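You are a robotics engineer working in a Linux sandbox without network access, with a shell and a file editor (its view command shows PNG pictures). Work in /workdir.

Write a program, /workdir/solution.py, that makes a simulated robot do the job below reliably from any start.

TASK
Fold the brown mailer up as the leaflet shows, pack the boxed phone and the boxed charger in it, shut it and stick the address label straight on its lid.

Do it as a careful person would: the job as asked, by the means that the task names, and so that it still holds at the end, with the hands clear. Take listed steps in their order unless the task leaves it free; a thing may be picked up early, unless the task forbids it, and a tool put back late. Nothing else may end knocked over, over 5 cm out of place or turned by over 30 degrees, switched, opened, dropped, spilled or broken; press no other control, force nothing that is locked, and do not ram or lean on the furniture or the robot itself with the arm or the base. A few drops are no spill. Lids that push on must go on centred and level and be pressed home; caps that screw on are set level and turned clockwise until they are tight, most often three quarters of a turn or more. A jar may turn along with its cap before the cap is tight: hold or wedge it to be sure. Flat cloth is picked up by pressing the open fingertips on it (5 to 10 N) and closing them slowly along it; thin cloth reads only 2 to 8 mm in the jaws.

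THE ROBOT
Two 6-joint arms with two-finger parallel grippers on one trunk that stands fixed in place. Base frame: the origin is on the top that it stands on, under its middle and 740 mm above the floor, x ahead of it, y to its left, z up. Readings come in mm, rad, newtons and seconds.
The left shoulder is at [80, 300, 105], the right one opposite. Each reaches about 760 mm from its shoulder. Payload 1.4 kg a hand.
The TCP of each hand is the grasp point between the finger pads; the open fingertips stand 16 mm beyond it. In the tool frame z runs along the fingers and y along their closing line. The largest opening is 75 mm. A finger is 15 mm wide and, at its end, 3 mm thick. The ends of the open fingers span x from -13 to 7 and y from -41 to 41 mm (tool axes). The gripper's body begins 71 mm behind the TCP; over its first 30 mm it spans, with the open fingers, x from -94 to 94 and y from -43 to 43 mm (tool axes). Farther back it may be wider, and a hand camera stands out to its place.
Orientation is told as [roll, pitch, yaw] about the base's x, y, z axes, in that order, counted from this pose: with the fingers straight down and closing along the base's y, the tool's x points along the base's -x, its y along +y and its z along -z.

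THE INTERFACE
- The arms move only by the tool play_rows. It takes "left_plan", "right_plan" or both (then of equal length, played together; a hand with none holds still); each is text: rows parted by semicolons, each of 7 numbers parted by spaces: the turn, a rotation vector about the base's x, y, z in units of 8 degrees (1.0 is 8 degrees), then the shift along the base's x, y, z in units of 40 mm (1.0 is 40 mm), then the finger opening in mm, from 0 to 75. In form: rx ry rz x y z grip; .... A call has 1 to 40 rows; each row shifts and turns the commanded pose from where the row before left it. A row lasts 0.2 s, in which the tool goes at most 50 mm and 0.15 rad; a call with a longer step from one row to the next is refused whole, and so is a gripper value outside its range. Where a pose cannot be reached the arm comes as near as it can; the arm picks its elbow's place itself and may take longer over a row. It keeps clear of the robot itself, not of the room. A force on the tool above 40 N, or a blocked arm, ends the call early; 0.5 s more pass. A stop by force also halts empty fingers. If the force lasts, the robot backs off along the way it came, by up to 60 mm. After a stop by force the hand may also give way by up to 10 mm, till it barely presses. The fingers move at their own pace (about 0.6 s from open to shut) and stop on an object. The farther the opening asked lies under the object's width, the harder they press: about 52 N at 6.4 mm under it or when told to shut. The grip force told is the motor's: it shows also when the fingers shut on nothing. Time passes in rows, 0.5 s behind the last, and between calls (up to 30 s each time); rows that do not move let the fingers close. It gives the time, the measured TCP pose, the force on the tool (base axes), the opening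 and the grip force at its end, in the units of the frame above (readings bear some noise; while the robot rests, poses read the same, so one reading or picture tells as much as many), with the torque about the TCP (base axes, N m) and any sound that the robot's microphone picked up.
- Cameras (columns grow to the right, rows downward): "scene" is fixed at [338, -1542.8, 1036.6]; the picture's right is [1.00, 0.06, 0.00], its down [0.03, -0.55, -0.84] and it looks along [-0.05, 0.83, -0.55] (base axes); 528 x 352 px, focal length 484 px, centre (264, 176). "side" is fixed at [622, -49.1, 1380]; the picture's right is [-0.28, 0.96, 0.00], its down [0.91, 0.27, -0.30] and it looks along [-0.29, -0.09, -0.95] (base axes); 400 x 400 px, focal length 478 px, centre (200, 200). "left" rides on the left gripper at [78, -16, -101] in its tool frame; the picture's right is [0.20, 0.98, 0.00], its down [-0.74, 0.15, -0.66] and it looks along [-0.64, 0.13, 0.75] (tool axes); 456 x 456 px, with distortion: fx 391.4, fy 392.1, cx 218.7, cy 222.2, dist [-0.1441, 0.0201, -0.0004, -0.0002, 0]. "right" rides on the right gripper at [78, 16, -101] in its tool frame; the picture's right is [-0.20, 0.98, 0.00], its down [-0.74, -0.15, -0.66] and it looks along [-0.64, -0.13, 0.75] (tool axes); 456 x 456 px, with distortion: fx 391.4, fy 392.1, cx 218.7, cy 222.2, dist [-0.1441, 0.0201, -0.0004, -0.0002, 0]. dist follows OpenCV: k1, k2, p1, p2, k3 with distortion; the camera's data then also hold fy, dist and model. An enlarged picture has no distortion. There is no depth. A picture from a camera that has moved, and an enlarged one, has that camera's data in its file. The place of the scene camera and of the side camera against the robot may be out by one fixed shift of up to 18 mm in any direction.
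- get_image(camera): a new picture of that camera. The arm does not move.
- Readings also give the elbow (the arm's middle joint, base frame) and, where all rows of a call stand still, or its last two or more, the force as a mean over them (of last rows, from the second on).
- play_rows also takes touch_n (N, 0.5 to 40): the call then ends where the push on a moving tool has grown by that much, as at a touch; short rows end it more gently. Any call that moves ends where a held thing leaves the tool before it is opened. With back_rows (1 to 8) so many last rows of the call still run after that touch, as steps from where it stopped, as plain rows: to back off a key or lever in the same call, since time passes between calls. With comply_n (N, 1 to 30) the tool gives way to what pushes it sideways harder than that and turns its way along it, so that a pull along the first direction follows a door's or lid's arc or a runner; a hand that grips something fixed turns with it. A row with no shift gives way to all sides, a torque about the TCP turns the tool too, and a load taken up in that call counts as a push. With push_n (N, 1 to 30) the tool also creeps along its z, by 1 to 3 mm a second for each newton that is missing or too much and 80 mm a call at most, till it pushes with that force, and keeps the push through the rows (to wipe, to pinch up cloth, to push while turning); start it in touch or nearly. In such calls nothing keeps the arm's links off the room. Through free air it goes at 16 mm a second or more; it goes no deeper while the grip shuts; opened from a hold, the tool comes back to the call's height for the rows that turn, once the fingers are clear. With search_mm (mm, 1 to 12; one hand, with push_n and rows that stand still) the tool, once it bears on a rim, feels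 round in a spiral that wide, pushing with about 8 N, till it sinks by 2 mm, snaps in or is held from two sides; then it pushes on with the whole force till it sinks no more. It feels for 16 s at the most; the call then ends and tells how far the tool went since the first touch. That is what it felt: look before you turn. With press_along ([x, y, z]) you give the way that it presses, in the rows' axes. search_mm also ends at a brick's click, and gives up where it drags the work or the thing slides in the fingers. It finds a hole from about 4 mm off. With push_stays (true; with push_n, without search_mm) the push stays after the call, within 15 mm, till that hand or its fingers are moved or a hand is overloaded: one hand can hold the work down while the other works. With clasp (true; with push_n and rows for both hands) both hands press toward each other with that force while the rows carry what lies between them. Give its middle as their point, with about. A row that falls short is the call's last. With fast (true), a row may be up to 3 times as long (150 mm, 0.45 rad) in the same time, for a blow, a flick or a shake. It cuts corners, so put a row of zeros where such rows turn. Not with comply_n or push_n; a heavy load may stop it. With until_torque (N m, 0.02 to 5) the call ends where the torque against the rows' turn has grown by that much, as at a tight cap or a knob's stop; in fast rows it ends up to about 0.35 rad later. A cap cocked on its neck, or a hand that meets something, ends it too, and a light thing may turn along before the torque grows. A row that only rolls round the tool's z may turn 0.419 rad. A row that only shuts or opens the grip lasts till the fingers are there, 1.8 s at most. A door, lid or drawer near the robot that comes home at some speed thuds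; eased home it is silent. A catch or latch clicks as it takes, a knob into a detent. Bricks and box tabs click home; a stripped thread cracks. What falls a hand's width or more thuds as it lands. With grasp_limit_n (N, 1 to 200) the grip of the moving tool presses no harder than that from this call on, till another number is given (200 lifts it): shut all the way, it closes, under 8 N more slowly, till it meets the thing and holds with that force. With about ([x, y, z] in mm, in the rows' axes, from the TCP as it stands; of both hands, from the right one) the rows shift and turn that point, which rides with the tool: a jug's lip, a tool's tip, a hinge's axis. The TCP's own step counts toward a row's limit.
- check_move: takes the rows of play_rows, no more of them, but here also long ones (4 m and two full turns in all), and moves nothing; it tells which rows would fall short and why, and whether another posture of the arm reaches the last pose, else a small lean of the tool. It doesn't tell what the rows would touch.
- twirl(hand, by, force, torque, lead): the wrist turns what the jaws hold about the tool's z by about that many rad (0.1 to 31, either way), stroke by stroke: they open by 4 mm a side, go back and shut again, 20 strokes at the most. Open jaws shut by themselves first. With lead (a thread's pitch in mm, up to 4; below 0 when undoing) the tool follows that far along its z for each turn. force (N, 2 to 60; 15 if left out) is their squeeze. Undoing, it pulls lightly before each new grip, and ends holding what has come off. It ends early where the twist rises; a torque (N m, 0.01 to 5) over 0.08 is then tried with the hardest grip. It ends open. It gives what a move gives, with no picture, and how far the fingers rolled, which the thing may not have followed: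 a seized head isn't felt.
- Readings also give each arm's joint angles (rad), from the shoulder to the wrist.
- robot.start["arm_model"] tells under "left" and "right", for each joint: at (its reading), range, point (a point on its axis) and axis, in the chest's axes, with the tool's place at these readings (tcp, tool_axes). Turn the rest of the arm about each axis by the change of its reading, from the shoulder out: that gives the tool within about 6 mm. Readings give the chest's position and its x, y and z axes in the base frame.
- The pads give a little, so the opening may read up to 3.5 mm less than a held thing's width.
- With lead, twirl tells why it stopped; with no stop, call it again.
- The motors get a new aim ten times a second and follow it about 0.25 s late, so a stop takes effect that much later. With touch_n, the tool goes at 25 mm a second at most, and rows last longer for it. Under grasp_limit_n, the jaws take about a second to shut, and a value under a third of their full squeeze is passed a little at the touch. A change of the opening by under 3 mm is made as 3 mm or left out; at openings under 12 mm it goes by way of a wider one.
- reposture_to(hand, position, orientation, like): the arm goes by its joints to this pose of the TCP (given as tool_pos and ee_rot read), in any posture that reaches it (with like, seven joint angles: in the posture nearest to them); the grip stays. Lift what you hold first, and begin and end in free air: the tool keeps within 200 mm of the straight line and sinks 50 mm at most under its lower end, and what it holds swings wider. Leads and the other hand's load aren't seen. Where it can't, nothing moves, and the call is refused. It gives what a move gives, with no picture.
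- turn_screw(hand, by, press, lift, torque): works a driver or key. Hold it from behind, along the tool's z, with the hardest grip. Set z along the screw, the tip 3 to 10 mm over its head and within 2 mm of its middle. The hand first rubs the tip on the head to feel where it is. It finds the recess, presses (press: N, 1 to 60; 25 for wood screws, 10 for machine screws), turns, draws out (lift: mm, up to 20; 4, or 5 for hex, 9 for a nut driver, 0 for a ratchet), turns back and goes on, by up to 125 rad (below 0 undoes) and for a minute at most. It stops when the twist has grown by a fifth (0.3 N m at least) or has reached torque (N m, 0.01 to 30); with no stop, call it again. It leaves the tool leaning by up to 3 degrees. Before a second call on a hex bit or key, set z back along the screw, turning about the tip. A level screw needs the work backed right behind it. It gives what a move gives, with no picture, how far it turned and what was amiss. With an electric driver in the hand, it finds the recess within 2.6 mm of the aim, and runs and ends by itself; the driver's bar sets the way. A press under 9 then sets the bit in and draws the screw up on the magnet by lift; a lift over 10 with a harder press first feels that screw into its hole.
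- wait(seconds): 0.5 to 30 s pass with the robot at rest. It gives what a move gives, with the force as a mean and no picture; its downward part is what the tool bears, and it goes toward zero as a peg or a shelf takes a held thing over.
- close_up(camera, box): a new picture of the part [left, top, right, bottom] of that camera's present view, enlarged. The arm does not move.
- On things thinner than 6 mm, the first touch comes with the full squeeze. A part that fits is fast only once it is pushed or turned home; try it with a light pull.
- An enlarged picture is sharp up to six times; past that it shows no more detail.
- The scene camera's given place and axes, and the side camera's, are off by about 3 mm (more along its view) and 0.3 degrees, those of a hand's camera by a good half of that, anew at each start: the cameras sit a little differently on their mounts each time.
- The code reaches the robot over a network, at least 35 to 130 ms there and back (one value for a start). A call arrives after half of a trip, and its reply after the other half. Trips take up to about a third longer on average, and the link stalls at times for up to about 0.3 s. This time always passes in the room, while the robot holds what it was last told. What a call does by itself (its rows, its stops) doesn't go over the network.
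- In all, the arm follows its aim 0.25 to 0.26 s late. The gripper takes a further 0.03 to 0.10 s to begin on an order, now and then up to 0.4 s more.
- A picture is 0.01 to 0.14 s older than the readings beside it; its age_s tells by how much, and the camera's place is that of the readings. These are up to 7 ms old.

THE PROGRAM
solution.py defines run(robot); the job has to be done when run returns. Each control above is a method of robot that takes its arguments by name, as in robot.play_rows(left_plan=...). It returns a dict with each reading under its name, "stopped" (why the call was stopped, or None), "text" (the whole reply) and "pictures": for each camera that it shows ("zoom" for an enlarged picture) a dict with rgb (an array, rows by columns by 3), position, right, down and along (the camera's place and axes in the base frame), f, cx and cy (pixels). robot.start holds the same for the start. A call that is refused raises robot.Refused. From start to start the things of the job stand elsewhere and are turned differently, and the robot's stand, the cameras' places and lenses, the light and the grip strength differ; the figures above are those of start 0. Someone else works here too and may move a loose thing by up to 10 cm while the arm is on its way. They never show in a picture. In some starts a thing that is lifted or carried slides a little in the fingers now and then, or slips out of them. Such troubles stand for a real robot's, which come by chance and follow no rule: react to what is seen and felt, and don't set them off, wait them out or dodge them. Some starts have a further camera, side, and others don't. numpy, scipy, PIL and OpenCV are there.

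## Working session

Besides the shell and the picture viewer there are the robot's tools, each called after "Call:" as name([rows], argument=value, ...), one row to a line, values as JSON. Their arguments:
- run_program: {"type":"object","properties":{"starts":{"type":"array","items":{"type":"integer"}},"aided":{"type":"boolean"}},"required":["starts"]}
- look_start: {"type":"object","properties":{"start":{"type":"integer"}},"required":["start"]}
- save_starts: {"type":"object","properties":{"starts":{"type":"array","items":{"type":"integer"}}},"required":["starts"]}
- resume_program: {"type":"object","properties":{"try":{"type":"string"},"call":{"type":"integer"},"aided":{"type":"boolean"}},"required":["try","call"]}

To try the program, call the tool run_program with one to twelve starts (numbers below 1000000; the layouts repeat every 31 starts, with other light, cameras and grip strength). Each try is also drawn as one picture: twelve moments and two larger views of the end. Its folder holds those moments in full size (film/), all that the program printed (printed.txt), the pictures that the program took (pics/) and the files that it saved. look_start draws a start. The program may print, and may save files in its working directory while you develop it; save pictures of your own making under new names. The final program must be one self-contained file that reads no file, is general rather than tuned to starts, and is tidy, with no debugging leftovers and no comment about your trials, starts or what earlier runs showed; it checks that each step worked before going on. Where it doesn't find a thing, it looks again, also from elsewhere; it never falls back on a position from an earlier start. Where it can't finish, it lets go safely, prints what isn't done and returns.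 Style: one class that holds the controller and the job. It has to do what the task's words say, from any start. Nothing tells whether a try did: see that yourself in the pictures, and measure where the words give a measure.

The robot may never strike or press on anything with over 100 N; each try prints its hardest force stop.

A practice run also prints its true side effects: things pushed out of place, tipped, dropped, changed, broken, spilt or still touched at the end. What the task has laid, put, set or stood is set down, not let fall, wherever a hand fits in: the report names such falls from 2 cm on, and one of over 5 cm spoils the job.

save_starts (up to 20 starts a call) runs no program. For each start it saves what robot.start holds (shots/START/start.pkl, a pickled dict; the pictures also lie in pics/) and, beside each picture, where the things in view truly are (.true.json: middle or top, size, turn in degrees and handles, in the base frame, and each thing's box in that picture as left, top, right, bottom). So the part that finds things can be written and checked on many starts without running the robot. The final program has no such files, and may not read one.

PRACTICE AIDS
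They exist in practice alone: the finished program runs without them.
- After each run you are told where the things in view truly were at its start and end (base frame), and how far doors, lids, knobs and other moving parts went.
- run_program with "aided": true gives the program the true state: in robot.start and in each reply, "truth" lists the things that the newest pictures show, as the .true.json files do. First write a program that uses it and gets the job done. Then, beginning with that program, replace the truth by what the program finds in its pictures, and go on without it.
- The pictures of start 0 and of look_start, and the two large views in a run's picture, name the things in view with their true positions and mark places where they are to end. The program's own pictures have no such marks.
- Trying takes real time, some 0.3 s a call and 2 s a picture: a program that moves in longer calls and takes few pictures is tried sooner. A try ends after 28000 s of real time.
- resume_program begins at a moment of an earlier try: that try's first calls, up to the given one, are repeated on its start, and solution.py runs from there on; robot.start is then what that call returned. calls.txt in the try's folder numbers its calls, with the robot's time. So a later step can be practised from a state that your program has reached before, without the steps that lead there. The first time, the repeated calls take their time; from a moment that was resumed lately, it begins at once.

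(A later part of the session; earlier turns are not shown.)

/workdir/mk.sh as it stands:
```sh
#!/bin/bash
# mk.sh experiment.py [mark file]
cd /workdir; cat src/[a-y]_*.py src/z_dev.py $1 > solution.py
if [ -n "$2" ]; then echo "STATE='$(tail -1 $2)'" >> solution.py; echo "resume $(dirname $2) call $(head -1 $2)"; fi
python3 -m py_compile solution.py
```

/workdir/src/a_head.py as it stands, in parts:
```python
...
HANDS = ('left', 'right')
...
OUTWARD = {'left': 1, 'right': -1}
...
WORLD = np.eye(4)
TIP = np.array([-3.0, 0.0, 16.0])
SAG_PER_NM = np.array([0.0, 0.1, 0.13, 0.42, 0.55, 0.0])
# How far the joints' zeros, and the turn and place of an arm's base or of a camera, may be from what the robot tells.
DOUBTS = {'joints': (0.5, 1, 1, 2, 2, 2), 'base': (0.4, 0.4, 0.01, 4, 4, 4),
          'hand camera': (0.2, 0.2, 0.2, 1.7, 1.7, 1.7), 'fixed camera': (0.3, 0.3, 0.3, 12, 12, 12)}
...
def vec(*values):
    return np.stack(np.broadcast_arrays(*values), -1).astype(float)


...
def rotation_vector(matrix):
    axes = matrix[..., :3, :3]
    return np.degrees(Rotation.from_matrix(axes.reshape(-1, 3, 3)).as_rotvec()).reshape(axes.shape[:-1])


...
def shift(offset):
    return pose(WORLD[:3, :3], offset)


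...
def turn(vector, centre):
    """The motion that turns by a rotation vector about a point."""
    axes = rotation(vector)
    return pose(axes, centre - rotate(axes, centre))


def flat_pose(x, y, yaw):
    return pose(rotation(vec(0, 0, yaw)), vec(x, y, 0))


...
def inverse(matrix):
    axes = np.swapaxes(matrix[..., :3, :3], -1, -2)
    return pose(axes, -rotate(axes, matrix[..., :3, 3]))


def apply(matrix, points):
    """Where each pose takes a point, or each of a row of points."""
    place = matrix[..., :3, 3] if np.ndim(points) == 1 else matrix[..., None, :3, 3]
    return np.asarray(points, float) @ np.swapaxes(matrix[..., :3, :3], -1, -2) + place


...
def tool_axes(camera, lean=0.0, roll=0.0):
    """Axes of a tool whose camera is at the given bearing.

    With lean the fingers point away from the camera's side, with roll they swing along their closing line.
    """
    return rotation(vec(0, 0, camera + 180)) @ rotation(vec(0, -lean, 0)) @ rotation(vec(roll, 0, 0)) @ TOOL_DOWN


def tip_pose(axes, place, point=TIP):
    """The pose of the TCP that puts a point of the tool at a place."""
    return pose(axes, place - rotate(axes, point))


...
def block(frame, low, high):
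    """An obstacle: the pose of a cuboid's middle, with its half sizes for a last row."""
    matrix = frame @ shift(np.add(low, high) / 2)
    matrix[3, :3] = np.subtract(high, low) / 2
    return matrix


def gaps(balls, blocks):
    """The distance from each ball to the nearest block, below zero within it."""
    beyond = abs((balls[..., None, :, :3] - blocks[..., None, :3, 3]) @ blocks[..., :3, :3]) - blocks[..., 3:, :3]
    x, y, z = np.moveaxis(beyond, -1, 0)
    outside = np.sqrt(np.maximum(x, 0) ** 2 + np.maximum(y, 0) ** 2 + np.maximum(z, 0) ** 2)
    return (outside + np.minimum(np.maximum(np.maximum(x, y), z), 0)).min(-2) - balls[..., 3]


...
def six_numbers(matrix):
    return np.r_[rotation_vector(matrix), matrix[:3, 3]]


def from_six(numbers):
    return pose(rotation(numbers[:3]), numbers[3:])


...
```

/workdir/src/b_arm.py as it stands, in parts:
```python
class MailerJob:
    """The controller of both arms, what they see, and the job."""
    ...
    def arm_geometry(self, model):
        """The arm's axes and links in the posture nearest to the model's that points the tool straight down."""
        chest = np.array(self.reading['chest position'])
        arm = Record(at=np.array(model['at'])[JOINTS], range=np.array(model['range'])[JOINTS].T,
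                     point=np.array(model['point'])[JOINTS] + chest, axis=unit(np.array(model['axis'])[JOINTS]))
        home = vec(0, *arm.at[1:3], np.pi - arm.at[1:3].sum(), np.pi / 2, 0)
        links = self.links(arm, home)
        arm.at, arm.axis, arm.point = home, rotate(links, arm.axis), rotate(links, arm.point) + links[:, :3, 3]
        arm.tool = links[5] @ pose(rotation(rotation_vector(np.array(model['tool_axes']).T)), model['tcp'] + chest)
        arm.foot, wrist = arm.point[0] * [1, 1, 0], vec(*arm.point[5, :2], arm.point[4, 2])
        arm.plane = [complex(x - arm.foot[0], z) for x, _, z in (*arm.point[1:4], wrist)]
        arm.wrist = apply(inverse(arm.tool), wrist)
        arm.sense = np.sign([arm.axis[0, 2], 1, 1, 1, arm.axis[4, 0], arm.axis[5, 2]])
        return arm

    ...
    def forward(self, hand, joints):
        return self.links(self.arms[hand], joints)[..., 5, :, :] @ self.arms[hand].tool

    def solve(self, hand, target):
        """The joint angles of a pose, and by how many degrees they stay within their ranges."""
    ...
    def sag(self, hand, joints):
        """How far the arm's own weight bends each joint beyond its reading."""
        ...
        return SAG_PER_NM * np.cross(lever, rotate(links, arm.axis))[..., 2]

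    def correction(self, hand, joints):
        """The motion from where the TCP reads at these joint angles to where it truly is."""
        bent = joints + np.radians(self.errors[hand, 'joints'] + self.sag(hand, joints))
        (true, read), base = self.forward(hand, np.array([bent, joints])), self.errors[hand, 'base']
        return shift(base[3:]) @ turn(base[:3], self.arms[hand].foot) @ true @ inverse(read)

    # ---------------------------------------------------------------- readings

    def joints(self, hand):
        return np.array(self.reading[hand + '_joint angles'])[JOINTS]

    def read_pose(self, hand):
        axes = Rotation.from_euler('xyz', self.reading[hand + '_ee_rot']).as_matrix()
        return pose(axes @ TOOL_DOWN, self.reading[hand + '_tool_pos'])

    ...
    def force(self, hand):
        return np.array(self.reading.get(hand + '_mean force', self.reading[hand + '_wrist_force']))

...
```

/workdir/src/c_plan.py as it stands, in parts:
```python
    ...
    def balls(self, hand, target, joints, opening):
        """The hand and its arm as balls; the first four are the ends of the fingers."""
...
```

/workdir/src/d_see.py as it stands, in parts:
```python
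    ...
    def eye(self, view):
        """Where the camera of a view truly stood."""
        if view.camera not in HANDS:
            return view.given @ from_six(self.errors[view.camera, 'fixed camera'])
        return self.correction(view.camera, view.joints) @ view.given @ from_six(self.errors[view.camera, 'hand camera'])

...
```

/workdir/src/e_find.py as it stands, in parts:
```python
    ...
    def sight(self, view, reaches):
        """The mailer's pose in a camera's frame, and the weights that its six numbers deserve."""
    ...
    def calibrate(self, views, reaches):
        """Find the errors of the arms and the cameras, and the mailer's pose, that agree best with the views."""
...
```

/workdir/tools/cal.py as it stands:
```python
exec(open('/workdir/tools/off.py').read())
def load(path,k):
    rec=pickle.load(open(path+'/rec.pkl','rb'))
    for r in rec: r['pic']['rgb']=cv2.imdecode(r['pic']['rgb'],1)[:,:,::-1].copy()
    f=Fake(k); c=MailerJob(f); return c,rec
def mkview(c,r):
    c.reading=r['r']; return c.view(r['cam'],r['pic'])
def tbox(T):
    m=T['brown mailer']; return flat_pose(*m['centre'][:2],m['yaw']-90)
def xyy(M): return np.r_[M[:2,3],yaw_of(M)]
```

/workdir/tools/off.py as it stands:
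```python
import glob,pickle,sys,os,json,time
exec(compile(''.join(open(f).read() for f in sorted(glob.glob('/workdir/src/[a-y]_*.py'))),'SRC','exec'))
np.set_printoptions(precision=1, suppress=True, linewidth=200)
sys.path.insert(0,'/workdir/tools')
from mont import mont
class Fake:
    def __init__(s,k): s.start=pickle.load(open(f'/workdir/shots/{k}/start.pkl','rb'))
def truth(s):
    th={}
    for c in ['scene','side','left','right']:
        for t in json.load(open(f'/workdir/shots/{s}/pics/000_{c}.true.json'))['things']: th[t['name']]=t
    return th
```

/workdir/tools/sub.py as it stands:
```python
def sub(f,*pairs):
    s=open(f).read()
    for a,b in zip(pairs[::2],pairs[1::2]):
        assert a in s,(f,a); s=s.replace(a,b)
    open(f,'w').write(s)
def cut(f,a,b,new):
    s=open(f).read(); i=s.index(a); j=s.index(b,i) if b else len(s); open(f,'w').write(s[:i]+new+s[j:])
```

Call:
run_program(starts=[1,6,15,21,22,28], aided=true)

```text
start 1: the program ran to its end; ended at 184 s after 89 calls; force stops 0; side effects: none; picture: runs/062_start1/film.png
truly, at the start (base frame, mm): brown mailer middle [293.0, -226.0, 2.0], turned 91.0 degrees; boxed phone middle [299.0, -630.0, 9.0], turned 112.0 degrees; brown mailer inside top [289.0, -226.0, 3.0], turned 91.0 degrees; boxed charger middle [157.0, -593.0, 10.0], turned 177.0 degrees; address label middle [287.0, 117.0, 75.0], turned 102.0 degrees; brown mailer left front ear middle [392.0, -358.0, 2.0], turned to -0.0 degrees (shut 90.0, open 0.0); brown mailer front wall middle [390.0, -224.0, 2.0], turned to 0.0 degrees (shut 90.0, open 0.0); brown mailer left outer wall middle [296.0, -366.0, 2.0], turned to -0.0 degrees (shut 90.0, open 0.0); brown mailer left wall top middle [297.0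, -401.0, 2.0], turned to 0.0 degrees (shut 90.0, open 0.0); brown mailer left inner wall middle [297.0, -435.0, 2.0], turned to 0.0 degrees (shut 90.0, open 0.0); brown mailer right front ear middle [386.0, -89.0, 2.0], turned to 0.0 degrees (shut 90.0, open 0.0); brown mailer left back ear middle [199.0, -363.0, 2.0], turned to 0.0 degrees (shut 90.0, open 0.0); brown mailer back wall middle [194.0, -228.0, 2.0], turned to 0.0 degrees (shut 90.0, open 0.0); label feeder middle [250.0, 109.0, 38.0], turned 102.0 degrees; brown mailer right outer wall middle [289.0, -86.0, 2.0], turned to 0.0 degrees (shut 90.0, open 0.0); brown mailer right wall top middle [288.0, -51.0, 2.0], turned to 0.0 degrees (shut 90.0, open 0.0)
truly, at the end (base frame, mm): brown mailer middle [293.0, -226.0, 2.0], turned 91.0 degrees; boxed phone middle [299.0, -630.0, 9.0], turned 112.0 degrees; brown mailer inside top [289.0, -226.0, 3.0], turned 91.0 degrees; boxed charger middle [157.0, -593.0, 10.0], turned 177.0 degrees; address label middle [287.0, 117.0, 75.0], turned 102.0 degrees; orange t-shirt middle [-121.0, -644.0, 53.0], its own corners (two of the hem, then the upper outer ends) [[-213.0, -616.0, 2.0], [-167.0, -633.0, 1.0], [-211.0, -707.0, 15.0], [-199.0, -689.0, 5.0]], the middle of its top edge [-99.0, -644.0, 94.0], 11% lying open; label feeder middle [250.0, 109.0, 38.0], turned 102.0 degrees; brown mailer right inner wall middle [288.0, -17.0, 2.0], turned to 0.0 degrees (shut 90.0, open 0.0); brown mailer left lid wing middle [99.0, -351.0, 2.0], turned to 0.0 degrees (shut 90.0, open 0.0); brown mailer left back ear middle [199.0, -363.0, 2.0], turned to 0.0 degrees (shut 90.0, open 0.0); brown mailer right wall top middle [288.0, -51.0, 2.0], turned to -0.0 degrees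 (shut 90.0, open 0.0); brown mailer left inner wall middle [298.0, -435.0, 2.0], turned to 0.0 degrees (shut 90.0, open 0.0); brown mailer right front ear middle [386.0, -89.0, 2.0], turned to 0.0 degrees (shut 90.0, open 0.0); folded orange t-shirt middle [190.0, -936.0, 29.0], turned 91.0 degrees; brown mailer right outer wall middle [289.0, -86.0, 2.0], turned to -0.0 degrees (shut 90.0, open 0.0); brown mailer left wall top middle [297.0, -401.0, 2.0], turned to -0.0 degrees (shut 90.0, open 0.0)
truly, parts that move: brown mailer left front ear turns from 90 (shut) to 0 (open) degrees: -0 at the start, -0 to -0 on the way, 0 at the end; brown mailer front wall turns from 90 (shut) to 0 (open) degrees: 0 at the start, 0 to 0 on the way, 0 at the end; brown mailer left outer wall turns from 90 (shut) to 0 (open) degrees: -0 at the start, -0 to -0 on the way, -0 at the end; brown mailer left wall top turns from 90 (shut) to 0 (open) degrees: 0 at the start, 0 to 0 on the way, -0 at the end; brown mailer left inner wall turns from 90 (shut) to 0 (open) degrees: 0 at the start, 0 to 0 on the way, 0 at the end; brown mailer right front ear turns from 90 (shut) to 0 (open) degrees: 0 at the start, 0 to 0 on the way, 0 at the end; brown mailer left back ear turns from 90 (shut) to 0 (open) degrees: 0 at the start, 0 to 0 on the way, 0 at the end; brown mailer back wall turns from 90 (shut) to 0 (open) degrees: 0 at the start, 0 to 0 on the way, -0 at the end

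start 6: the program ran to its end; ended at 195 s after 99 calls; force stops 0; side effects: none; picture: runs/062_start6/film.png
truly, at the start (base frame, mm): brown mailer middle [233.0, 133.0, 2.0], turned 103.0 degrees; boxed phone middle [258.0, -230.0, 9.0], turned -36.0 degrees; brown mailer inside top [229.0, 132.0, 3.0], turned 103.0 degrees; boxed charger middle [147.0, -195.0, 10.0], turned -91.0 degrees; address label middle [250.0, 514.0, 75.0], turned 77.0 degrees; brown mailer right front ear middle [296.0, 286.0, 2.0], turned to -0.0 degrees (shut 90.0, open 0.0); brown mailer front wall middle [328.0, 155.0, 2.0], turned to 0.0 degrees (shut 90.0, open 0.0); brown mailer right outer wall middle [201.0, 269.0, 2.0], turned to 0.0 degrees (shut 90.0, open 0.0); brown mailer right wall top middle [193.0, 303.0, 2.0], turned to 0.0 degrees (shut 90.0, open 0.0); brown mailer right inner wall middle [185.0, 336.0, 2.0], turned to 0.0 degrees (shut 90.0, open 0.0); brown mailer left inner wall middle [280.0, -71.0, 2.0], turned to 0.0 degrees (shut 90.0, open 0.0); brown mailer left front ear middle [357.0, 23.0, 2.0], turned to -0.0 degrees (shut 90.0, open 0.0); label feeder middle [213.0, 522.0, 38.0], turned 77.0 degrees; brown mailer left wall top middle [272.0, -38.0, 2.0], turned to 0.0 degrees (shut 90.0, open 0.0); brown mailer right back ear middle [108.0, 242.0, 2.0], turned to 0.0 degrees (shut 90.0, open 0.0); brown mailer back wall middle [137.0, 110.0, 2.0], turned to -0.0 degrees (shut 90.0, open 0.0)
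truly, at the end (base frame, mm): brown mailer middle [233.0, 135.0, 2.0], turned 103.0 degrees; boxed phone middle [258.0, -230.0, 9.0], turned -36.0 degrees; brown mailer inside top [230.0, 134.0, 3.0], turned 103.0 degrees; boxed charger middle [147.0, -195.0, 10.0], turned -91.0 degrees; address label middle [250.0, 514.0, 75.0], turned 77.0 degrees; brown mailer right front ear middle [297.0, 288.0, 2.0], turned to 0.0 degrees (shut 90.0, open 0.0); label feeder middle [213.0, 522.0, 38.0], turned 77.0 degrees; brown mailer right inner wall middle [186.0, 338.0, 2.0], turned to -0.0 degrees (shut 90.0, open 0.0); brown mailer right wall top middle [194.0, 305.0, 2.0], turned to -0.0 degrees (shut 90.0, open 0.0); brown mailer right outer wall middle [202.0, 271.0, 2.0], turned to 0.0 degrees (shut 90.0, open 0.0); brown mailer front wall middle [329.0, 157.0, 2.0], turned to 0.0 degrees (shut 90.0, open 0.0); folded orange t-shirt middle [140.0, -586.0, 29.0], turned 91.0 degrees; folded orange t-shirt middle [123.0, -591.0, 9.0], turned 89.0 degrees; brown mailer right back ear middle [109.0, 244.0, 2.0], turned to 0.0 degrees (shut 90.0, open 0.0); brown mailer left inner wall middle [281.0, -69.0, 2.0], turned to 0.1 degrees (shut 90.0, open 0.0); brown mailer back wall middle [138.0, 112.0, 2.0], turned to -0.0 degrees (shut 90.0, open 0.0)
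truly, parts that move: brown mailer right front ear turns from 90 (shut) to 0 (open) degrees: -0 at the start, -0 to -0 on the way, 0 at the end; brown mailer front wall turns from 90 (shut) to 0 (open) degrees: 0 at the start, 0 to 0 on the way, 0 at the end; brown mailer right outer wall turns from 90 (shut) to 0 (open) degrees: 0 at the start, 0 to 0 on the way, 0 at the end; brown mailer right wall top turns from 90 (shut) to 0 (open) degrees: 0 at the start, 0 to 0 on the way, -0 at the end; brown mailer right inner wall turns from 90 (shut) to 0 (open) degrees: 0 at the start, 0 to 0 on the way, -0 at the end; brown mailer left inner wall turns from 90 (shut) to 0 (open) degrees: 0 at the start, 0 to 0.1 on the way, 0.1 at the end; brown mailer left front ear turns from 90 (shut) to 0 (open) degrees: -0 at the start, -0 to -0 on the way, 0 at the end; brown mailer left wall top turns from 90 (shut) to 0 (open) degrees: 0 at the start, 0 to 0 on the way, -0 at the end

start 15: the program ran to its end; ended at 133 s after 62 calls; force stops 0; side effects: none; picture: runs/062_start15/film.png
truly, at the start (base frame, mm): brown mailer middle [223.0, -184.0, 2.0], turned 80.0 degrees; boxed phone middle [272.0, -572.0, 9.0], turned 122.0 degrees; brown mailer inside top [219.0, -183.0, 3.0], turned 80.0 degrees; boxed charger middle [114.0, -630.0, 10.0], turned 125.0 degrees; address label middle [252.0, 181.0, 75.0], turned 99.0 degrees; brown mailer left front ear middle [295.0, -333.0, 2.0], turned to -0.0 degrees (shut 90.0, open 0.0); brown mailer front wall middle [320.0, -201.0, 2.0], turned to 0.0 degrees (shut 90.0, open 0.0); label feeder middle [215.0, 175.0, 38.0], turned 99.0 degrees; brown mailer left outer wall middle [198.0, -321.0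, 2.0], turned to 0.0 degrees (shut 90.0, open 0.0); brown mailer left wall top middle [192.0, -356.0, 2.0], turned to 0.0 degrees (shut 90.0, open 0.0); brown mailer left inner wall middle [186.0, -389.0, 2.0], turned to 0.0 degrees (shut 90.0, open 0.0); brown mailer right front ear middle [343.0, -68.0, 2.0], turned to -0.0 degrees (shut 90.0, open 0.0); brown mailer right outer wall middle [248.0, -46.0, 2.0], turned to 0.0 degrees (shut 90.0, open 0.0); brown mailer left back ear middle [104.0, -299.0, 2.0], turned to 0.0 degrees (shut 90.0, open 0.0); brown mailer back wall middle [127.0, -166.0, 2.0], turned to -0.0 degrees (shut 90.0, open 0.0); brown mailer right inner wall middle [261.0, 22.0, 2.0], turned to 0.0 degrees (shut 90.0, open 0.0)
truly, at the end (base frame, mm): brown mailer middle [223.0, -184.0, 2.0], turned 80.0 degrees; boxed phone middle [272.0, -572.0, 9.0], turned 122.0 degrees; brown mailer inside top [219.0, -183.0, 3.0], turned 80.0 degrees; boxed charger middle [114.0, -630.0, 10.0], turned 125.0 degrees; address label middle [252.0, 181.0, 75.0], turned 99.0 degrees; brown mailer back wall middle [127.0, -166.0, 2.0], turned to -0.0 degrees (shut 90.0, open 0.0); brown mailer left back ear middle [104.0, -299.0, 2.0], turned to 0.0 degrees (shut 90.0, open 0.0); brown mailer lid middle [32.0, -149.0, 2.0], turned to 0.0 degrees (shut 90.0, open 0.0); brown mailer left lid wing middle [9.0, -267.0, 2.0], turned to 0.0 degrees (shut 90.0, open 0.0); brown mailer left outer wall middle [198.0, -321.0, 2.0], turned to 0.0 degrees (shut 90.0, open 0.0); brown mailer left wall top middle [192.0, -356.0, 2.0], turned to -0.0 degrees (shut 90.0, open 0.0); brown mailer right back ear middle [152.0, -34.0, 2.0], turned to 0.0 degrees (shut 90.0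, open 0.0); brown mailer right lid wing middle [52.0, -30.0, 2.0], turned to 0.0 degrees (shut 90.0, open 0.0); brown mailer tuck flap middle [-59.0, -132.0, 2.0], turned to -0.0 degrees (shut 90.0, open 0.0); brown mailer left inner wall middle [186.0, -389.0, 2.0], turned to -0.0 degrees (shut 90.0, open 0.0); brown mailer front wall middle [320.0, -201.0, 2.0], turned to 0.0 degrees (shut 90.0, open 0.0)
truly, parts that move: brown mailer left front ear turns from 90 (shut) to 0 (open) degrees: -0 at the start, -0 to -0 on the way, 0 at the end; brown mailer front wall turns from 90 (shut) to 0 (open) degrees: 0 at the start, 0 to 0 on the way, 0 at the end; brown mailer left outer wall turns from 90 (shut) to 0 (open) degrees: 0 at the start, 0 to 0 on the way, 0 at the end; brown mailer left wall top turns from 90 (shut) to 0 (open) degrees: 0 at the start, 0 to 0 on the way, -0 at the end; brown mailer left inner wall turns from 90 (shut) to 0 (open) degrees: 0 at the start, 0 to 0 on the way, -0 at the end; brown mailer right front ear turns from 90 (shut) to 0 (open) degrees: -0 at the start, -0 to -0 on the way, 0 at the end; brown mailer right outer wall turns from 90 (shut) to 0 (open) degrees: 0 at the start, 0 to 0 on the way, 0 at the end; brown mailer left back ear turns from 90 (shut) to 0 (open) degrees: 0 at the start, 0 to 0 on the way, 0 at the end

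start 21: the program ran to its end; ended at 213 s after 104 calls; force stops 0; side effects: none; picture: runs/062_start21/film.png
truly, at the start (base frame, mm): brown mailer middle [249.0, 18.0, 2.0], turned 117.0 degrees; boxed phone middle [289.0, -396.0, 9.0], turned -22.0 degrees; brown mailer inside top [245.0, 16.0, 3.0], turned 117.0 degrees; boxed charger middle [171.0, -386.0, 10.0], turned -81.0 degrees; address label middle [326.0, 293.0, 75.0], turned 87.0 degrees; label feeder middle [288.0, 295.0, 38.0], turned 87.0 degrees; brown mailer left inner wall middle [342.0, -169.0, 2.0], turned to 0.0 degrees (shut 90.0, open 0.0); brown mailer right front ear middle [275.0, 182.0, 2.0], turned to -0.0 degrees (shut 90.0, open 0.0); brown mailer left wall top middle [327.0, -138.0, 2.0], turned to 0.0 degrees (shut 90.0, open 0.0); brown mailer left outer wall middle [312.0, -107.0, 2.0], turned to 0.0 degrees (shut 90.0, open 0.0); brown mailer left back ear middle [223.0, -146.0, 2.0], turned to 0.0 degrees (shut 90.0, open 0.0); brown mailer left front ear middle [396.0, -59.0, 2.0], turned to -0.0 degrees (shut 90.0, open 0.0); brown mailer front wall middle [337.0, 62.0, 2.0], turned to 0.0 degrees (shut 90.0, open 0.0); brown mailer right wall top middle [171.0, 175.0, 2.0], turned to 0.0 degrees (shut 90.0, open 0.0); brown mailer right inner wall middle [156.0, 205.0, 2.0], turned to 0.0 degrees (shut 90.0, open 0.0); brown mailer right outer wall middle [187.0, 143.0, 2.0], turned to 0.0 degrees (shut 90.0, open 0.0)
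truly, at the end (base frame, mm): brown mailer middle [251.0, 17.0, 2.0], turned 116.0 degrees; boxed phone middle [289.0, -396.0, 9.0], turned -22.0 degrees; brown mailer inside top [247.0, 15.0, 3.0], turned 116.0 degrees; boxed charger middle [171.0, -386.0, 10.0], turned -81.0 degrees; address label middle [326.0, 293.0, 75.0], turned 87.0 degrees; label feeder middle [288.0, 295.0, 38.0], turned 87.0 degrees; brown mailer left inner wall middle [344.0, -170.0, 2.0], turned to 0.2 degrees (shut 90.0, open 0.0); brown mailer left wall top middle [329.0, -140.0, 2.0], turned to -0.1 degrees (shut 90.0, open 0.0); brown mailer left outer wall middle [313.0, -108.0, 2.0], turned to 0.0 degrees (shut 90.0, open 0.0); brown mailer left back ear middle [224.0, -147.0, 2.0], turned to 0.0 degrees (shut 90.0, open 0.0); brown mailer left front ear middle [398.0, -61.0, 2.0], turned to 0.0 degrees (shut 90.0, open 0.0); brown mailer right front ear middle [278.0, 181.0, 2.0], turned to 0.0 degrees (shut 90.0, open 0.0); brown mailer left lid wing middle [129.0, -178.0, 2.0], turned to 0.0 degrees (shut 90.0, open 0.0); brown mailer right inner wall middle [158.0, 204.0, 2.0], turned to 0.2 degrees (shut 90.0, open 0.0); brown mailer right wall top middle [173.0, 174.0, 2.0], turned to -0.2 degrees (shut 90.0, open 0.0); brown mailer back wall middle [163.0, -27.0, 2.0], turned to -0.0 degrees (shut 90.0, open 0.0)
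truly, parts that move: brown mailer left inner wall turns from 90 (shut) to 0 (open) degrees: 0 at the start, 0 to 0.2 on the way, 0.2 at the end; brown mailer right front ear turns from 90 (shut) to 0 (open) degrees: -0 at the start, -0 to -0 on the way, 0 at the end; brown mailer left wall top turns from 90 (shut) to 0 (open) degrees: 0 at the start, -0.1 to 0 on the way, -0.1 at the end; brown mailer left outer wall turns from 90 (shut) to 0 (open) degrees: 0 at the start, 0 to 0 on the way, 0 at the end; brown mailer left back ear turns from 90 (shut) to 0 (open) degrees: 0 at the start, 0 to 0 on the way, 0 at the end; brown mailer left front ear turns from 90 (shut) to 0 (open) degrees: -0 at the start, -0 to -0 on the way, 0 at the end; brown mailer front wall turns from 90 (shut) to 0 (open) degrees: 0 at the start, 0 to 0 on the way, 0 at the end; brown mailer right wall top turns from 90 (shut) to 0 (open) degrees: 0 at the start, -0.2 to 0 on the way, -0.2 at the end

start 22: the program ran to its end; ended at 217 s after 110 calls; force stops 0; side effects: none; picture: runs/062_start22/film.png
truly, at the start (base frame, mm): brown mailer middle [265.0, -153.0, 2.0], turned 74.0 degrees; boxed phone middle [280.0, -602.0, 9.0], turned -102.0 degrees; brown mailer inside top [262.0, -152.0, 3.0], turned 74.0 degrees; boxed charger middle [152.0, -495.0, 10.0], turned -33.0 degrees; address label middle [180.0, 131.0, 75.0], turned 102.0 degrees; brown mailer left front ear middle [321.0, -309.0, 2.0], turned to -0.0 degrees (shut 90.0, open 0.0); brown mailer front wall middle [359.0, -180.0, 2.0], turned to 0.0 degrees (shut 90.0, open 0.0); brown mailer left outer wall middle [227.0, -287.0, 2.0], turned to -0.0 degrees (shut 90.0, open 0.0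); brown mailer left wall top middle [217.0, -321.0, 2.0], turned to 0.0 degrees (shut 90.0, open 0.0); brown mailer left inner wall middle [208.0, -354.0, 2.0], turned to 0.0 degrees (shut 90.0, open 0.0); brown mailer right front ear middle [395.0, -50.0, 2.0], turned to -0.0 degrees (shut 90.0, open 0.0); brown mailer right inner wall middle [323.0, 48.0, 2.0], turned to 0.0 degrees (shut 90.0, open 0.0); brown mailer left back ear middle [135.0, -256.0, 2.0], turned to 0.0 degrees (shut 90.0, open 0.0); brown mailer back wall middle [171.0, -126.0, 2.0], turned to 0.0 degrees (shut 90.0, open 0.0); brown mailer right outer wall middle [304.0, -18.0, 2.0], turned to -0.0 degrees (shut 90.0, open 0.0); brown mailer right wall top middle [313.0, 15.0, 2.0], turned to 0.0 degrees (shut 90.0, open 0.0)
truly, at the end (base frame, mm): brown mailer middle [267.0, -156.0, 2.0], turned 74.0 degrees; boxed phone middle [280.0, -602.0, 9.0], turned -102.0 degrees; brown mailer inside top [263.0, -155.0, 3.0], turned 74.0 degrees; boxed charger middle [152.0, -495.0, 10.0], turned -33.0 degrees; address label middle [180.0, 131.0, 75.0], turned 102.0 degrees; brown mailer left front ear middle [323.0, -313.0, 2.0], turned to 0.0 degrees (shut 90.0, open 0.0); brown mailer left inner wall middle [209.0, -357.0, 2.0], turned to 0.0 degrees (shut 90.0, open 0.0); brown mailer left wall top middle [219.0, -324.0, 2.0], turned to -0.0 degrees (shut 90.0, open 0.0); brown mailer left outer wall middle [228.0, -291.0, 2.0], turned to 0.0 degrees (shut 90.0, open 0.0); brown mailer front wall middle [361.0, -183.0, 2.0], turned to 0.0 degrees (shut 90.0, open 0.0); brown mailer left back ear middle [137.0, -259.0, 2.0], turned to 0.0 degrees (shut 90.0, open 0.0); brown mailer right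 inner wall middle [325.0, 45.0, 2.0], turned to 0.1 degrees (shut 90.0, open 0.0); label feeder middle [143.0, 123.0, 38.0], turned 102.0 degrees; brown mailer right wall top middle [315.0, 12.0, 2.0], turned to -0.0 degrees (shut 90.0, open 0.0); brown mailer back wall middle [173.0, -129.0, 2.0], turned to -0.0 degrees (shut 90.0, open 0.0); brown mailer right outer wall middle [306.0, -22.0, 2.0], turned to 0.0 degrees (shut 90.0, open 0.0)
truly, parts that move: brown mailer left front ear turns from 90 (shut) to 0 (open) degrees: -0 at the start, -0 to -0 on the way, 0 at the end; brown mailer front wall turns from 90 (shut) to 0 (open) degrees: 0 at the start, 0 to 0 on the way, 0 at the end; brown mailer left outer wall turns from 90 (shut) to 0 (open) degrees: -0 at the start, -0 to -0 on the way, 0 at the end; brown mailer left wall top turns from 90 (shut) to 0 (open) degrees: 0 at the start, 0 to 0 on the way, -0 at the end; brown mailer left inner wall turns from 90 (shut) to 0 (open) degrees: 0 at the start, 0 to 0 on the way, 0 at the end; brown mailer right front ear turns from 90 (shut) to 0 (open) degrees: -0 at the start, -0 to -0 on the way, 0 at the end; brown mailer right inner wall turns from 90 (shut) to 0 (open) degrees: 0 at the start, 0 to 0.1 on the way, 0.1 at the end; brown mailer left back ear turns from 90 (shut) to 0 (open) degrees: 0 at the start, 0 to 0 on the way, 0 at the end

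start 28: the program ran to its end; ended at 138 s after 63 calls; force stops 0; side effects: none; picture: runs/062_start28/film.png
truly, at the start (base frame, mm): brown mailer middle [249.0, -290.0, 2.0], turned 87.0 degrees; boxed phone middle [315.0, -657.0, 9.0], turned -119.0 degrees; brown mailer inside top [245.0, -290.0, 3.0], turned 87.0 degrees; boxed charger middle [142.0, -611.0, 10.0], turned -59.0 degrees; address label middle [332.0, 119.0, 75.0], turned 114.0 degrees; brown mailer front wall middle [346.0, -296.0, 2.0], turned to 0.0 degrees (shut 90.0, open 0.0); brown mailer right front ear middle [353.0, -161.0, 2.0], turned to -0.0 degrees (shut 90.0, open 0.0); brown mailer left front ear middle [337.0, -431.0, 2.0], turned to -0.0 degrees (shut 90.0, open 0.0); brown mailer right outer wall middle [257.0, -151.0, 2.0], turned to 0.0 degrees (shut 90.0, open 0.0); label feeder middle [297.0, 103.0, 38.0], turned 114.0 degrees; brown mailer left outer wall middle [241.0, -430.0, 2.0], turned to 0.0 degrees (shut 90.0, open 0.0); brown mailer right wall top middle [259.0, -116.0, 2.0], turned to 0.0 degrees (shut 90.0, open 0.0); brown mailer left wall top middle [239.0, -465.0, 2.0], turned to 0.0 degrees (shut 90.0, open 0.0); brown mailer back wall middle [151.0, -285.0, 2.0], turned to -0.0 degrees (shut 90.0, open 0.0); brown mailer right inner wall middle [261.0, -81.0, 2.0], turned to 0.0 degrees (shut 90.0, open 0.0); brown mailer left inner wall middle [237.0, -499.0, 2.0], turned to 0.0 degrees (shut 90.0, open 0.0)
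truly, at the end (base frame, mm): brown mailer middle [250.0, -294.0, 2.0], turned 86.0 degrees; boxed phone middle [315.0, -657.0, 9.0], turned -119.0 degrees; brown mailer inside top [246.0, -294.0, 3.0], turned 86.0 degrees; boxed charger middle [142.0, -611.0, 10.0], turned -59.0 degrees; address label middle [332.0, 119.0, 75.0], turned 114.0 degrees; brown mailer back wall middle [152.0, -287.0, 2.0], turned to -0.0 degrees (shut 90.0, open 0.0); brown mailer lid middle [56.0, -281.0, 2.0], turned to 0.0 degrees (shut 90.0, open 0.0); brown mailer right lid wing middle [62.0, -161.0, 2.0], turned to 0.1 degrees (shut 90.0, open 0.0); brown mailer right back ear middle [162.0, -153.0, 2.0], turned to 0.0 degrees (shut 90.0, open 0.0); brown mailer tuck flap middle [-37.0, -275.0, 2.0], turned to -0.0 degrees (shut 90.0, open 0.0); brown mailer left lid wing middle [46.0, -401.0, 2.0], turned to 0.0 degrees (shut 90.0, open 0.0); brown mailer right outer wall middle [259.0, -154.0, 2.0], turned to -0.0 degrees (shut 90.0, open 0.0); brown mailer left back ear middle [145.0, -422.0, 2.0], turned to 0.0 degrees (shut 90.0, open 0.0); orange t-shirt middle [-121.0, -644.0, 53.0], its own corners (two of the hem, then the upper outer ends) [[-213.0, -616.0, 2.0], [-167.0, -633.0, 1.0], [-211.0, -707.0, 15.0], [-199.0, -689.0, 5.0]], the middle of its top edge [-99.0, -644.0, 94.0], 11% lying open; brown mailer right wall top middle [261.0, -119.0, 2.0], turned to -0.0 degrees (shut 90.0, open 0.0); brown mailer right inner wall middle [264.0, -85.0, 2.0], turned to 0.0 degrees (shut 90.0, open 0.0)
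truly, parts that move: brown mailer front wall turns from 90 (shut) to 0 (open) degrees: 0 at the start, 0 to 0 on the way, 0 at the end; brown mailer right front ear turns from 90 (shut) to 0 (open) degrees: -0 at the start, -0 to -0 on the way, 0 at the end; brown mailer left front ear turns from 90 (shut) to 0 (open) degrees: -0 at the start, -0 to -0 on the way, -0 at the end; brown mailer right outer wall turns from 90 (shut) to 0 (open) degrees: 0 at the start, 0 to 0 on the way, -0 at the end; brown mailer left outer wall turns from 90 (shut) to 0 (open) degrees: 0 at the start, 0 to 0 on the way, 0 at the end; brown mailer right wall top turns from 90 (shut) to 0 (open) degrees: 0 at the start, 0 to 0 on the way, -0 at the end; brown mailer left wall top turns from 90 (shut) to 0 (open) degrees: 0 at the start, 0 to 0 on the way, 0 at the end; brown mailer back wall turns from 90 (shut) to 0 (open) degrees: -0 at the start, -0 to -0 on the way, -0 at the end
```

```bash
cd /workdir; for d in runs/062_*; do echo == $d; cut -c1-330 $d/log.txt; done
```

```text
== runs/062_start1
  T#47 85s survey [ 293. -226.    1.] err [1.2 0.7 0.2] 
edge 417.8 436 phone [-0.1  1.  -0.1] charger [ 2.6  1.1 -0.5] label [1.1 0.5 1.4] [ 0.2 -0.7 -0.3 -2.9  1.3  0.3] [ 0.3 -0.7 -0.  -7.7 -3.8 -0.5] [-0.  -0.6 -0.   1.2  0.2 -4.1] [-0.2 -0.1 -0.   9.3  3.8  0.9]
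left [ 312.7 -144.9    4.5] [ 191.8 -144.6    5.2] [309.2 -23.    2.9] [ 124.3 -229.4    6.1]
right [ 312.6 -144.6    1.6] [ 314.2 -306.5    2.4] [ 190.7 -148.4    3.2] [309.5 -26.2   0.7] [ 316.6 -424.6    2.8]
end #89 184s real 232 cpu 23
== runs/062_start15
  T#47 91s survey [ 223. -184.  -10.] err [-5.5  0.7 -0.3] 
edge 361.7 436 phone [-6.5  1.   0.2] charger [-4.2  0.4  0.8] label [-5.4  0.8  0.9] [-0.6 -0.8 -0.3  2.5 -0.7  0.2] [ 0.4 -0.6  0.   3.9 -2.5 -2.9] [ 0.1 -0.7 -0.2  0.2  0.6  0. ] [-0.1 -0.7  0.  -1.7  0.7 -0. ]
   >> #62 133s left hand out of reach, approached as far as the arm can: row 9 (row 9: the arm would meet the robot's body; short by 6.0 mm and 0.035 rad)
EXC RuntimeError('the left arm was stopped on its way') exp:960>travel:579>require:244
end #62 133s real 163 cpu 22
== runs/062_start21
  T#47 84s survey [249.  18.  27.] err [ 6.2  0.4 -0.6] 
edge 421.0 639 charger [ 9.1  7.9 -5. ] label [ 6.3  0.3 -0.7] [ 0.  -0.7 -0.  -3.2 -0.1  2.7] [ 0.4 -0.7 -0.  -1.7  1.8  2.4] [-0.5 -0.9 -0.1 -1.5 -0.8  2.3] [-0.2 -0.4 -0.   2.  -1.6  0. ]
left [236.8  99.1   4. ] [309.7 -45.5   4.4] [130.9  47.8   4.3] [201.1 -98.9   4.6] [ 362.  -154.7    5.6] [101.9 -55.6   3.7]
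right [238.3  99.2   3.3] [308.7 -45.8   1.7] [130.8  44.7   1.8] [201.3 -97.9   2.8] [184.7 208.1   4.7] [ 361.4 -152.6    1.8] [102.6 -57.1   3.3]
end #104 213s real 266 cpu 24
== runs/062_start22
  T#52 89s survey [ 265. -153.  -16.] err [ 5.4  1.2 -0.2] 
edge 419.7 483 phone [ 3.6  1.8 -1.1] label [ 6.   0.1 -1. ] [ 0.3 -0.9 -0.8 -5.8  1.4  0.7] [  0.1  -0.3  -0.  -17.3  -1.5   0.5] [-0.6  0.1 -0.4  2.2 -0.9  0.3] [-0.2 -1.  -0.  16.3  1.5 -1.3]
left [312.3 -81.9   6. ] [ 269.8 -242.3    9.1] [196.6 -46.6   5.3] [ 150.9 -201.4    9.6] [346.5  35.7   3.6] [ 105.8 -105.2    6.8]
right [312.6 -80.    3.3] [ 268.  -236.2    4.3] [195.2 -48.9   4.5] [346.2  33.4   4.3] [ 230.1 -349.6    4.5] [ 106.1 -105.     5.7]
end #110 217s real 260 cpu 23
== runs/062_start28
  T#49 95s survey [ 249. -290.   -3.] err [ 2.6  1.  -0.4] 
edge 417.7 437 phone [2.9 1.7 0.4] charger [ 5.7 -0.5  0.5] label [0.3 1.  1.5] [-0.3 -1.3  0.   0.2  0.1  1.8] [ 0.4 -0.2  0.   3.9 -1.9  2.4] [-0.4 -0.6 -0.6 -1.7 -1.6 -0.3] [-0.1 -0.3 -0.  -4.3 -0.2  0.8]
   >> #63 138s left hand out of reach, approached as far as the arm can: row 9 (row 9: the arm would meet the robot's body; short by 13.0 mm and 0.017 rad)
EXC RuntimeError('the left arm was stopped on its way') exp:960>travel:579>require:244
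end #63 138s real 185 cpu 23
== runs/062_start6
  T#45 78s survey [233. 133.  13.] err [ 2.4 -3.9 -0. ] 
edge 368.8 781 phone [ 1.2 -4.1 -0.1] charger [ 4.9 -1.5 -1.9] label [ 4.3 -3.9  0.1] [ 0.3 -0.3 -0.6 -3.  -0.1  2.5] [ 0.3 -0.4 -0.  -7.6 -0.1  4.3] [-0.5 -0.9  0.2  1.3  0.5  2.4] [-0.  -0.3 -0.   7.1 -1.3  0.3]
left [237.7 212.    5.2] [271.6  55.4   3.2] [154.1  30.9   4.3] [301.1 -61.2   3.7] [68.2 90.   5.3]
right [240.1 214.9   5.9] [272.   55.2   3. ] [120.8 185.    6.5] [156.7  27.5   3. ] [299.  -61.6   2.2] [66.2 91.6  3.3]
end #99 195s real 220 cpu 23
```

```bash
cd /workdir && cat > /tmp/c1.py <<'E'
exec(open('/workdir/tools/cal.py').read())
out={}
for path in sorted(glob.glob('runs/06[02]_*')):
    k=int(path.split('start')[1]); c,rec=load(path,k); c.things={'x':0}
    if len(rec)<18: continue
    B=tbox(rec[0]['truth']); c.box=B; n0=len(c.cameras); R=rec[n0:n0+len(c.fixed_cameras)+(12 if '060' in path else 16)]
    views=[mkview(c,r) for r in R]
    c.calibrate(views,(30,20,12,6,3)); c.calibrate(views,(10,5,3))
    S=[c.sight(v,(6,3,2)) for v in views]; T=pickle.load(open(path+'/touch.pkl','rb')) if os.path.exists(path+'/touch.pkl') else []
    touch=[]
    for h,r in T: c.reading=r; touch.append((h,c.joints(h),c.read_pose(h),c.force(h)))
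    out[path]=dict(k=k,B=B,touch=touch,views=[dict(cam=v.camera,given=v.given,joints=v.joints,seen=s[0],W=s[1]) for v,s in zip(views,S)])
pickle.dump(out,open('/tmp/cal.pkl','wb'))
E
python3 /tmp/c1.py; cat > /tmp/c5.py <<'E'
exec(open('/workdir/tools/cal.py').read())
D=pickle.load(open('/tmp/cal.pkl','rb'))
# local: joints6, cam6, yaw, base3 ; global: joint means 6, sag 6, tilt 2, base 3, cam 6, gain 6, touch
sig=np.r_[[.5,1,1,2.5,2,2],[.2]*3,[1.7]*3,.3,[8]*3]
G=np.r_[[1]*6,[1]*6,[1]*2,[5]*3,[.3]*3,[3]*3,[.02]*6,2]
rows=[]
for path,d in D.items():
    c=MailerJob(Fake(d['k'])); B=d['B']
    for h in HANDS:
        V=[v for v in d['views'] if v['cam']==h and v['W'].any()]; foot=c.arms[h].foot; q0=c.joints(h)
        def raw(x):
            p=x[:16]*sig; g=x[16:]*G
            bend=lambda q:q+np.radians(p[:6]+g[:6]+(1+g[6:12])*c.sag(h,q))+g[23:29]*(q-q0)
            cor=lambda q:c.forward(h,bend(q))@inverse(c.forward(h,q))
            home=c.forward(h,q0)[:3,3]; e0=c.forward(h,q0+np.radians(p[:6]))[:3,3]-home
            K=shift(p[13:16]+g[14:17]-e0)@turn(vec(g[12]*OUTWARD[h],g[13],0),foot)
            o=[v['W']@six_numbers(inverse(K@cor(v['joints'])@v['given']@from_six(p[6:12]+g[17:23]))@B@flat_pose(0,0,p[12])@inverse(v['seen'])) for v in V]
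            return np.r_[np.concatenate(o),[(apply(K@cor(q)@P,TIP)[2]-3-g[29])/0.7 for hh,q,P,F in d['touch'] if hh==h]]
        x=np.zeros(46); x[:16]=least_squares(lambda y:np.r_[raw(np.r_[y,np.zeros(30)]),y],np.zeros(16),max_nfev=3).x
        r0=raw(x); J=np.stack([(raw(x+e*.02)-r0)*50 for e in np.eye(46)],-1); rows.append((d['k'],h,J,J@x-r0,sum(hh==h for hh,*_ in d['touch'])))
pickle.dump((rows,sig,G),open('/tmp/lin.pkl','wb'))
E
python3 /tmp/c5.py; cat > /tmp/c7.py <<'E'
import pickle,numpy as np
np.set_printoptions(precision=2,suppress=True,linewidth=200)
rows,sig,G=pickle.load(open('/tmp/lin.pkl','rb'))
def run(gi,bs,show=False):
    s=np.ones(16); s[13:]=np.array(bs)/8; H=np.eye(len(gi)); b=np.zeros(len(gi)); tot=0; P=[]
    for k,h,J,y,nt in rows:
        A=J[:,:16]*s; C=A@A.T+np.eye(len(y)); Ci=np.linalg.inv(C); Jg=J[:,16:][:,gi]; H+=Jg.T@Ci@Jg; b+=Jg.T@Ci@y; tot+=y@Ci@y+np.linalg.slogdet(C)[1]; P.append((A,Ci,Jg))
    g=np.linalg.solve(H,b); tot-=g@b
    X=np.array([A.T@Ci@(y-Jg@g) for (A,Ci,Jg),(k,h,J,y,nt) in zip(P,rows)])
    tr=np.concatenate([(y-Jg@g-A@x)[len(y)-nt:]*.7 for x,(A,Ci,Jg),(k,h,J,y,nt) in zip(X,P,rows)])
    print(bs,round(tot),g*G[gi],'touch rms',tr.std().round(2))
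    if show: print((X*s*sig).std(0)); [print(r[:2],x*s*sig) for r,x in zip(rows,X)]
m=[1,2,3]; sg=[7,8,9,10]; t=[12,13]; b=[14,15,16]; cm=list(range(17,23)); gn=list(range(23,29))
for bs in([8]*3,[3]*3,[1.5]*3,[.7]*3): run(m+sg+b+[29],bs)
for gi in(sg+b+[29],m+sg+b+t+[29],m+sg+b+cm+[29],m+sg+b+gn+[29],m+sg+b+t+gn+cm+[29]): run(gi,[1.5]*3)
E
python3 /tmp/c7.py
```

```text
[8, 8, 8] 2578 [-0.47 -2.52 -0.35 -0.16  2.7  -0.62  0.29 -2.21  0.34  1.38  3.15] touch rms 1.5
[3, 3, 3] 2457 [-0.47 -2.53 -0.33 -0.16  2.72 -0.62  0.3  -2.11  0.33  1.51  3.15] touch rms 1.5
[1.5, 1.5, 1.5] 2416 [-0.46 -2.55 -0.28 -0.17  2.76 -0.64  0.31 -1.53  0.27  1.66  3.16] touch rms 1.51
[0.7, 0.7, 0.7] 2428 [-0.4  -2.54 -0.06 -0.17  2.86 -0.67  0.33  0.04  0.22  2.17  3.24] touch rms 1.52
[1.5, 1.5, 1.5] 2473 [-0.12  0.8   0.07  0.3   4.31  0.2   8.2   2.7 ] touch rms 1.61
[1.5, 1.5, 1.5] 1939 [-0.15 -1.85 -0.42 -0.18  1.99 -0.88  0.51  0.15  0.09  1.48  0.11 -0.82  2.15] touch rms 0.82
[1.5, 1.5, 1.5] 2401 [-0.46 -2.59 -0.29 -0.16  2.8  -0.57  0.49 -1.54  0.56  2.25  0.06  0.2  -0.16 -0.2   0.09  1.46  3.78] touch rms 1.5
[1.5, 1.5, 1.5] 2408 [-0.99 -2.26 -0.23  0.39  2.34 -0.72  1.13 -1.37  0.33  1.32  0.   -0.01 -0.   -0.    0.01  0.    3.18] touch rms 1.48
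[1.5, 1.5, 1.5] 1913 [ 0.29 -2.08 -0.28 -0.63  2.03 -0.99  1.4   0.04  0.43  1.4   0.06 -0.87 -0.    0.01 -0.   -0.    0.   -0.    0.09  0.18 -0.23 -0.14 -0.11  1.82  2.98] touch rms 0.82
```

```bash
cd /workdir && cat >> /tmp/c7.py <<'E'
print()
def run(gi,bs,show=False):
    s=np.ones(16); s[13:]=np.array(bs)/8; H=np.eye(len(gi)); b=np.zeros(len(gi)); tot=0; P=[]
    for k,h,J,y,nt in rows:
        A=J[:,:16]*s; C=A@A.T+np.eye(len(y)); Ci=np.linalg.inv(C); Jg=J[:,16:][:,gi]; H+=Jg.T@Ci@Jg; b+=Jg.T@Ci@y; tot+=y@Ci@y+np.linalg.slogdet(C)[1]; P.append((A,Ci,Jg))
    g=np.linalg.solve(H,b); tot-=g@b; X=[];tr=[]
    for (A,Ci,Jg),(k,h,J,y,nt) in zip(P,rows):
        n=len(y)-nt; r=y-Jg@g; x=np.linalg.solve(A[:n].T@A[:n]+np.eye(16),A[:n].T@r[:n]); X.append(x*s*sig); tr+=list((r-A@x)[n:]*.7)
    print(gi,round(tot),g*G[gi],'touch pred rms',np.std(tr).round(2),np.mean(tr).round(2))
    if show: print(np.std(X,0),np.mean(X,0))
for gi in([13,29],[13,16,29],[13,14,16,29],[7,8,9,13,14,16,29],[1,2,3,13,14,16,29],[1,2,3,7,8,9,13,14,16,29],[2,8,9,13,14,16,29],[2,7,8,9,13,14,16,29],[2,7,8,9,13,14,16,22,29]): run(gi,[1.2]*3,gi[0]==2)
E
python3 /tmp/c7.py | tail -n +11
```

```text
[13, 29] 2238 [-0.88 -0.08] touch pred rms 1.67 0.01
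[13, 16, 29] 2143 [-0.74  3.34  1.02] touch pred rms 1.65 -0.06
[13, 14, 16, 29] 2018 [-0.85  4.2   2.64  0.8 ] touch pred rms 1.6 -0.06
[7, 8, 9, 13, 14, 16, 29] 1997 [-0.19  0.61 -0.41 -0.86  5.65  3.75  1.25] touch pred rms 1.64 -0.08
[1, 2, 3, 13, 14, 16, 29] 2012 [-0.16 -0.03 -0.88 -0.85  0.48  2.2   0.83] touch pred rms 1.63 -0.05
[1, 2, 3, 7, 8, 9, 13, 14, 16, 29] 1966 [ 0.08 -2.01 -0.37 -0.25  2.14 -0.97 -0.84  0.19  0.99  1.63] touch pred rms 1.58 -0.07
[2, 8, 9, 13, 14, 16, 29] 1988 [-1.69  1.87 -0.72 -0.84  2.17  1.57  1.14] touch pred rms 1.45 -0.04
[0.22 0.24 0.44 2.06 0.89 2.01 0.11 0.11 0.07 1.   1.22 1.42 0.17 0.61 0.95 0.82] [-0.09 -0.17 -0.08 -0.8  -0.19  0.75  0.    0.01 -0.02  0.37  0.58  0.67 -0.02  0.02  0.06 -0.03]
[2, 7, 8, 9, 13, 14, 16, 29] 1967 [-2.07 -0.25  2.18 -0.99 -0.84  1.6   0.22  1.62] touch pred rms 1.57 -0.07
[0.22 0.24 0.39 2.05 0.89 2.02 0.1  0.11 0.07 0.99 1.2  1.41 0.17 0.58 0.84 0.8 ] [-0.06  0.02 -0.1  -0.63 -0.17  0.79  0.    0.01 -0.01  0.36  0.53  0.72 -0.02  0.    0.12 -0.02]
[2, 7, 8, 9, 13, 14, 16, 22, 29] 1960 [-2.11 -0.26  2.21 -0.97 -0.84  1.58  0.44  1.1   1.93] touch pred rms 1.55 -0.09
[0.22 0.24 0.39 2.04 0.89 2.02 0.1  0.11 0.07 0.99 1.21 1.4  0.17 0.59 0.83 0.81] [-0.05  0.03 -0.1  -0.63 -0.17  0.8   0.    0.01 -0.01  0.36  0.38  0.05 -0.01  0.01  0.16 -0.01]
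```

```bash
cd /workdir && python3 - <<'E'
exec(open('tools/sub.py').read())
sub('src/a_head.py',"DOUBTS = {'joints': (0.5, 1, 1, 2, 2, 2), 'base': (0.4, 0.4, 0.01, 4, 4, 4),","DOUBTS = {'joints': (0.3, 0.4, 0.6, 2.3, 1.2, 2.3), 'base': (0.1, 0.1, 0.01, 1.2, 1.2, 1.2),",
"# How far the joints'","BASE_LEAN = np.array([0.0, -0.85, 0.0, 4.2, 0.0, 2.4])\n# How far the joints'")
cut('src/b_arm.py',"        bent = joints +","    # ---------------------------------------------------------------- readings",'''        arm, offsets = self.arms[hand], np.radians(self.errors[hand, 'joints'])
        bent, base = joints + offsets + np.radians(self.sag(hand, joints)), BASE_LEAN + self.errors[hand, 'base']
        true, read, true_rest, read_rest = self.forward(hand, np.array([bent, joints, arm.rest + offsets, arm.rest]))
        return shift(base[3:] - (true_rest - read_rest)[:3, 3]) @ turn(base[:3], arm.foot) @ true @ inverse(read)

''')
sub('src/b_arm.py','''to where it truly is."""''','''to where it truly is.

        The joints' offsets turn the tool in its resting posture, but don't shift it there.
        """''',"        arm.at, arm.axis, arm.point = home, rotate","        arm.rest = arm.at\n        arm.at, arm.axis, arm.point = home, rotate")
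E
cat > dev/y2.py <<'E'
def exp(c):
    c.things={'x':0}; out=[]
    pole=np.array([block(WORLD,(-1,-1,0),(1,1,900))])
    for h,mode in(('left','pole'),('right','base')):
        foot=c.arms[h].foot; s=OUTWARD[h]; base=np.array([block(WORLD,foot-[1,1,0],foot+[1,1,105])]); n=0
        while n<120:
            lo,hi=((0,-250,10,0,-20,-40),(220,150,300,360,50,40)) if mode=='pole' else((60,-480,10,0,-20,-40),(280,-120,200,360,20,40))
            x,y,z,cam,lean,roll=c.random.uniform(lo,hi); P=tip_pose(tool_axes(cam,lean,roll),vec(x,y,z)); q,room=c.solve(h,P)
            if room<5: continue
            b=c.balls(h,P,q,0); g=gaps(b,pole) if mode=='pole' else gaps(b[:-12],base)
            if not 10<g.min()<130: continue
            q0=c.joints(h); last=c.read_pose(h); rows=[]
            for t in np.linspace(0,1,7)[1:]:
                M=c.forward(h,q0+t*(q-q0)); rows.append(' '.join(f'{v:.4f}' for v in[*rotation_vector(M@inverse(last))/8,*(M-last)[:3,3]/40,0])); last=M
            try: r=c.robot.check_move(**{h+'_plan':';'.join(rows)})['text']
            except Exception as e: r='EXC'+str(e)
            out.append((mode,b,g,q,r)); n+=1
    pickle.dump(out,open('chk.pkl','wb'))
E
./mk.sh dev/y2.py
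```

```text
(no output)
```

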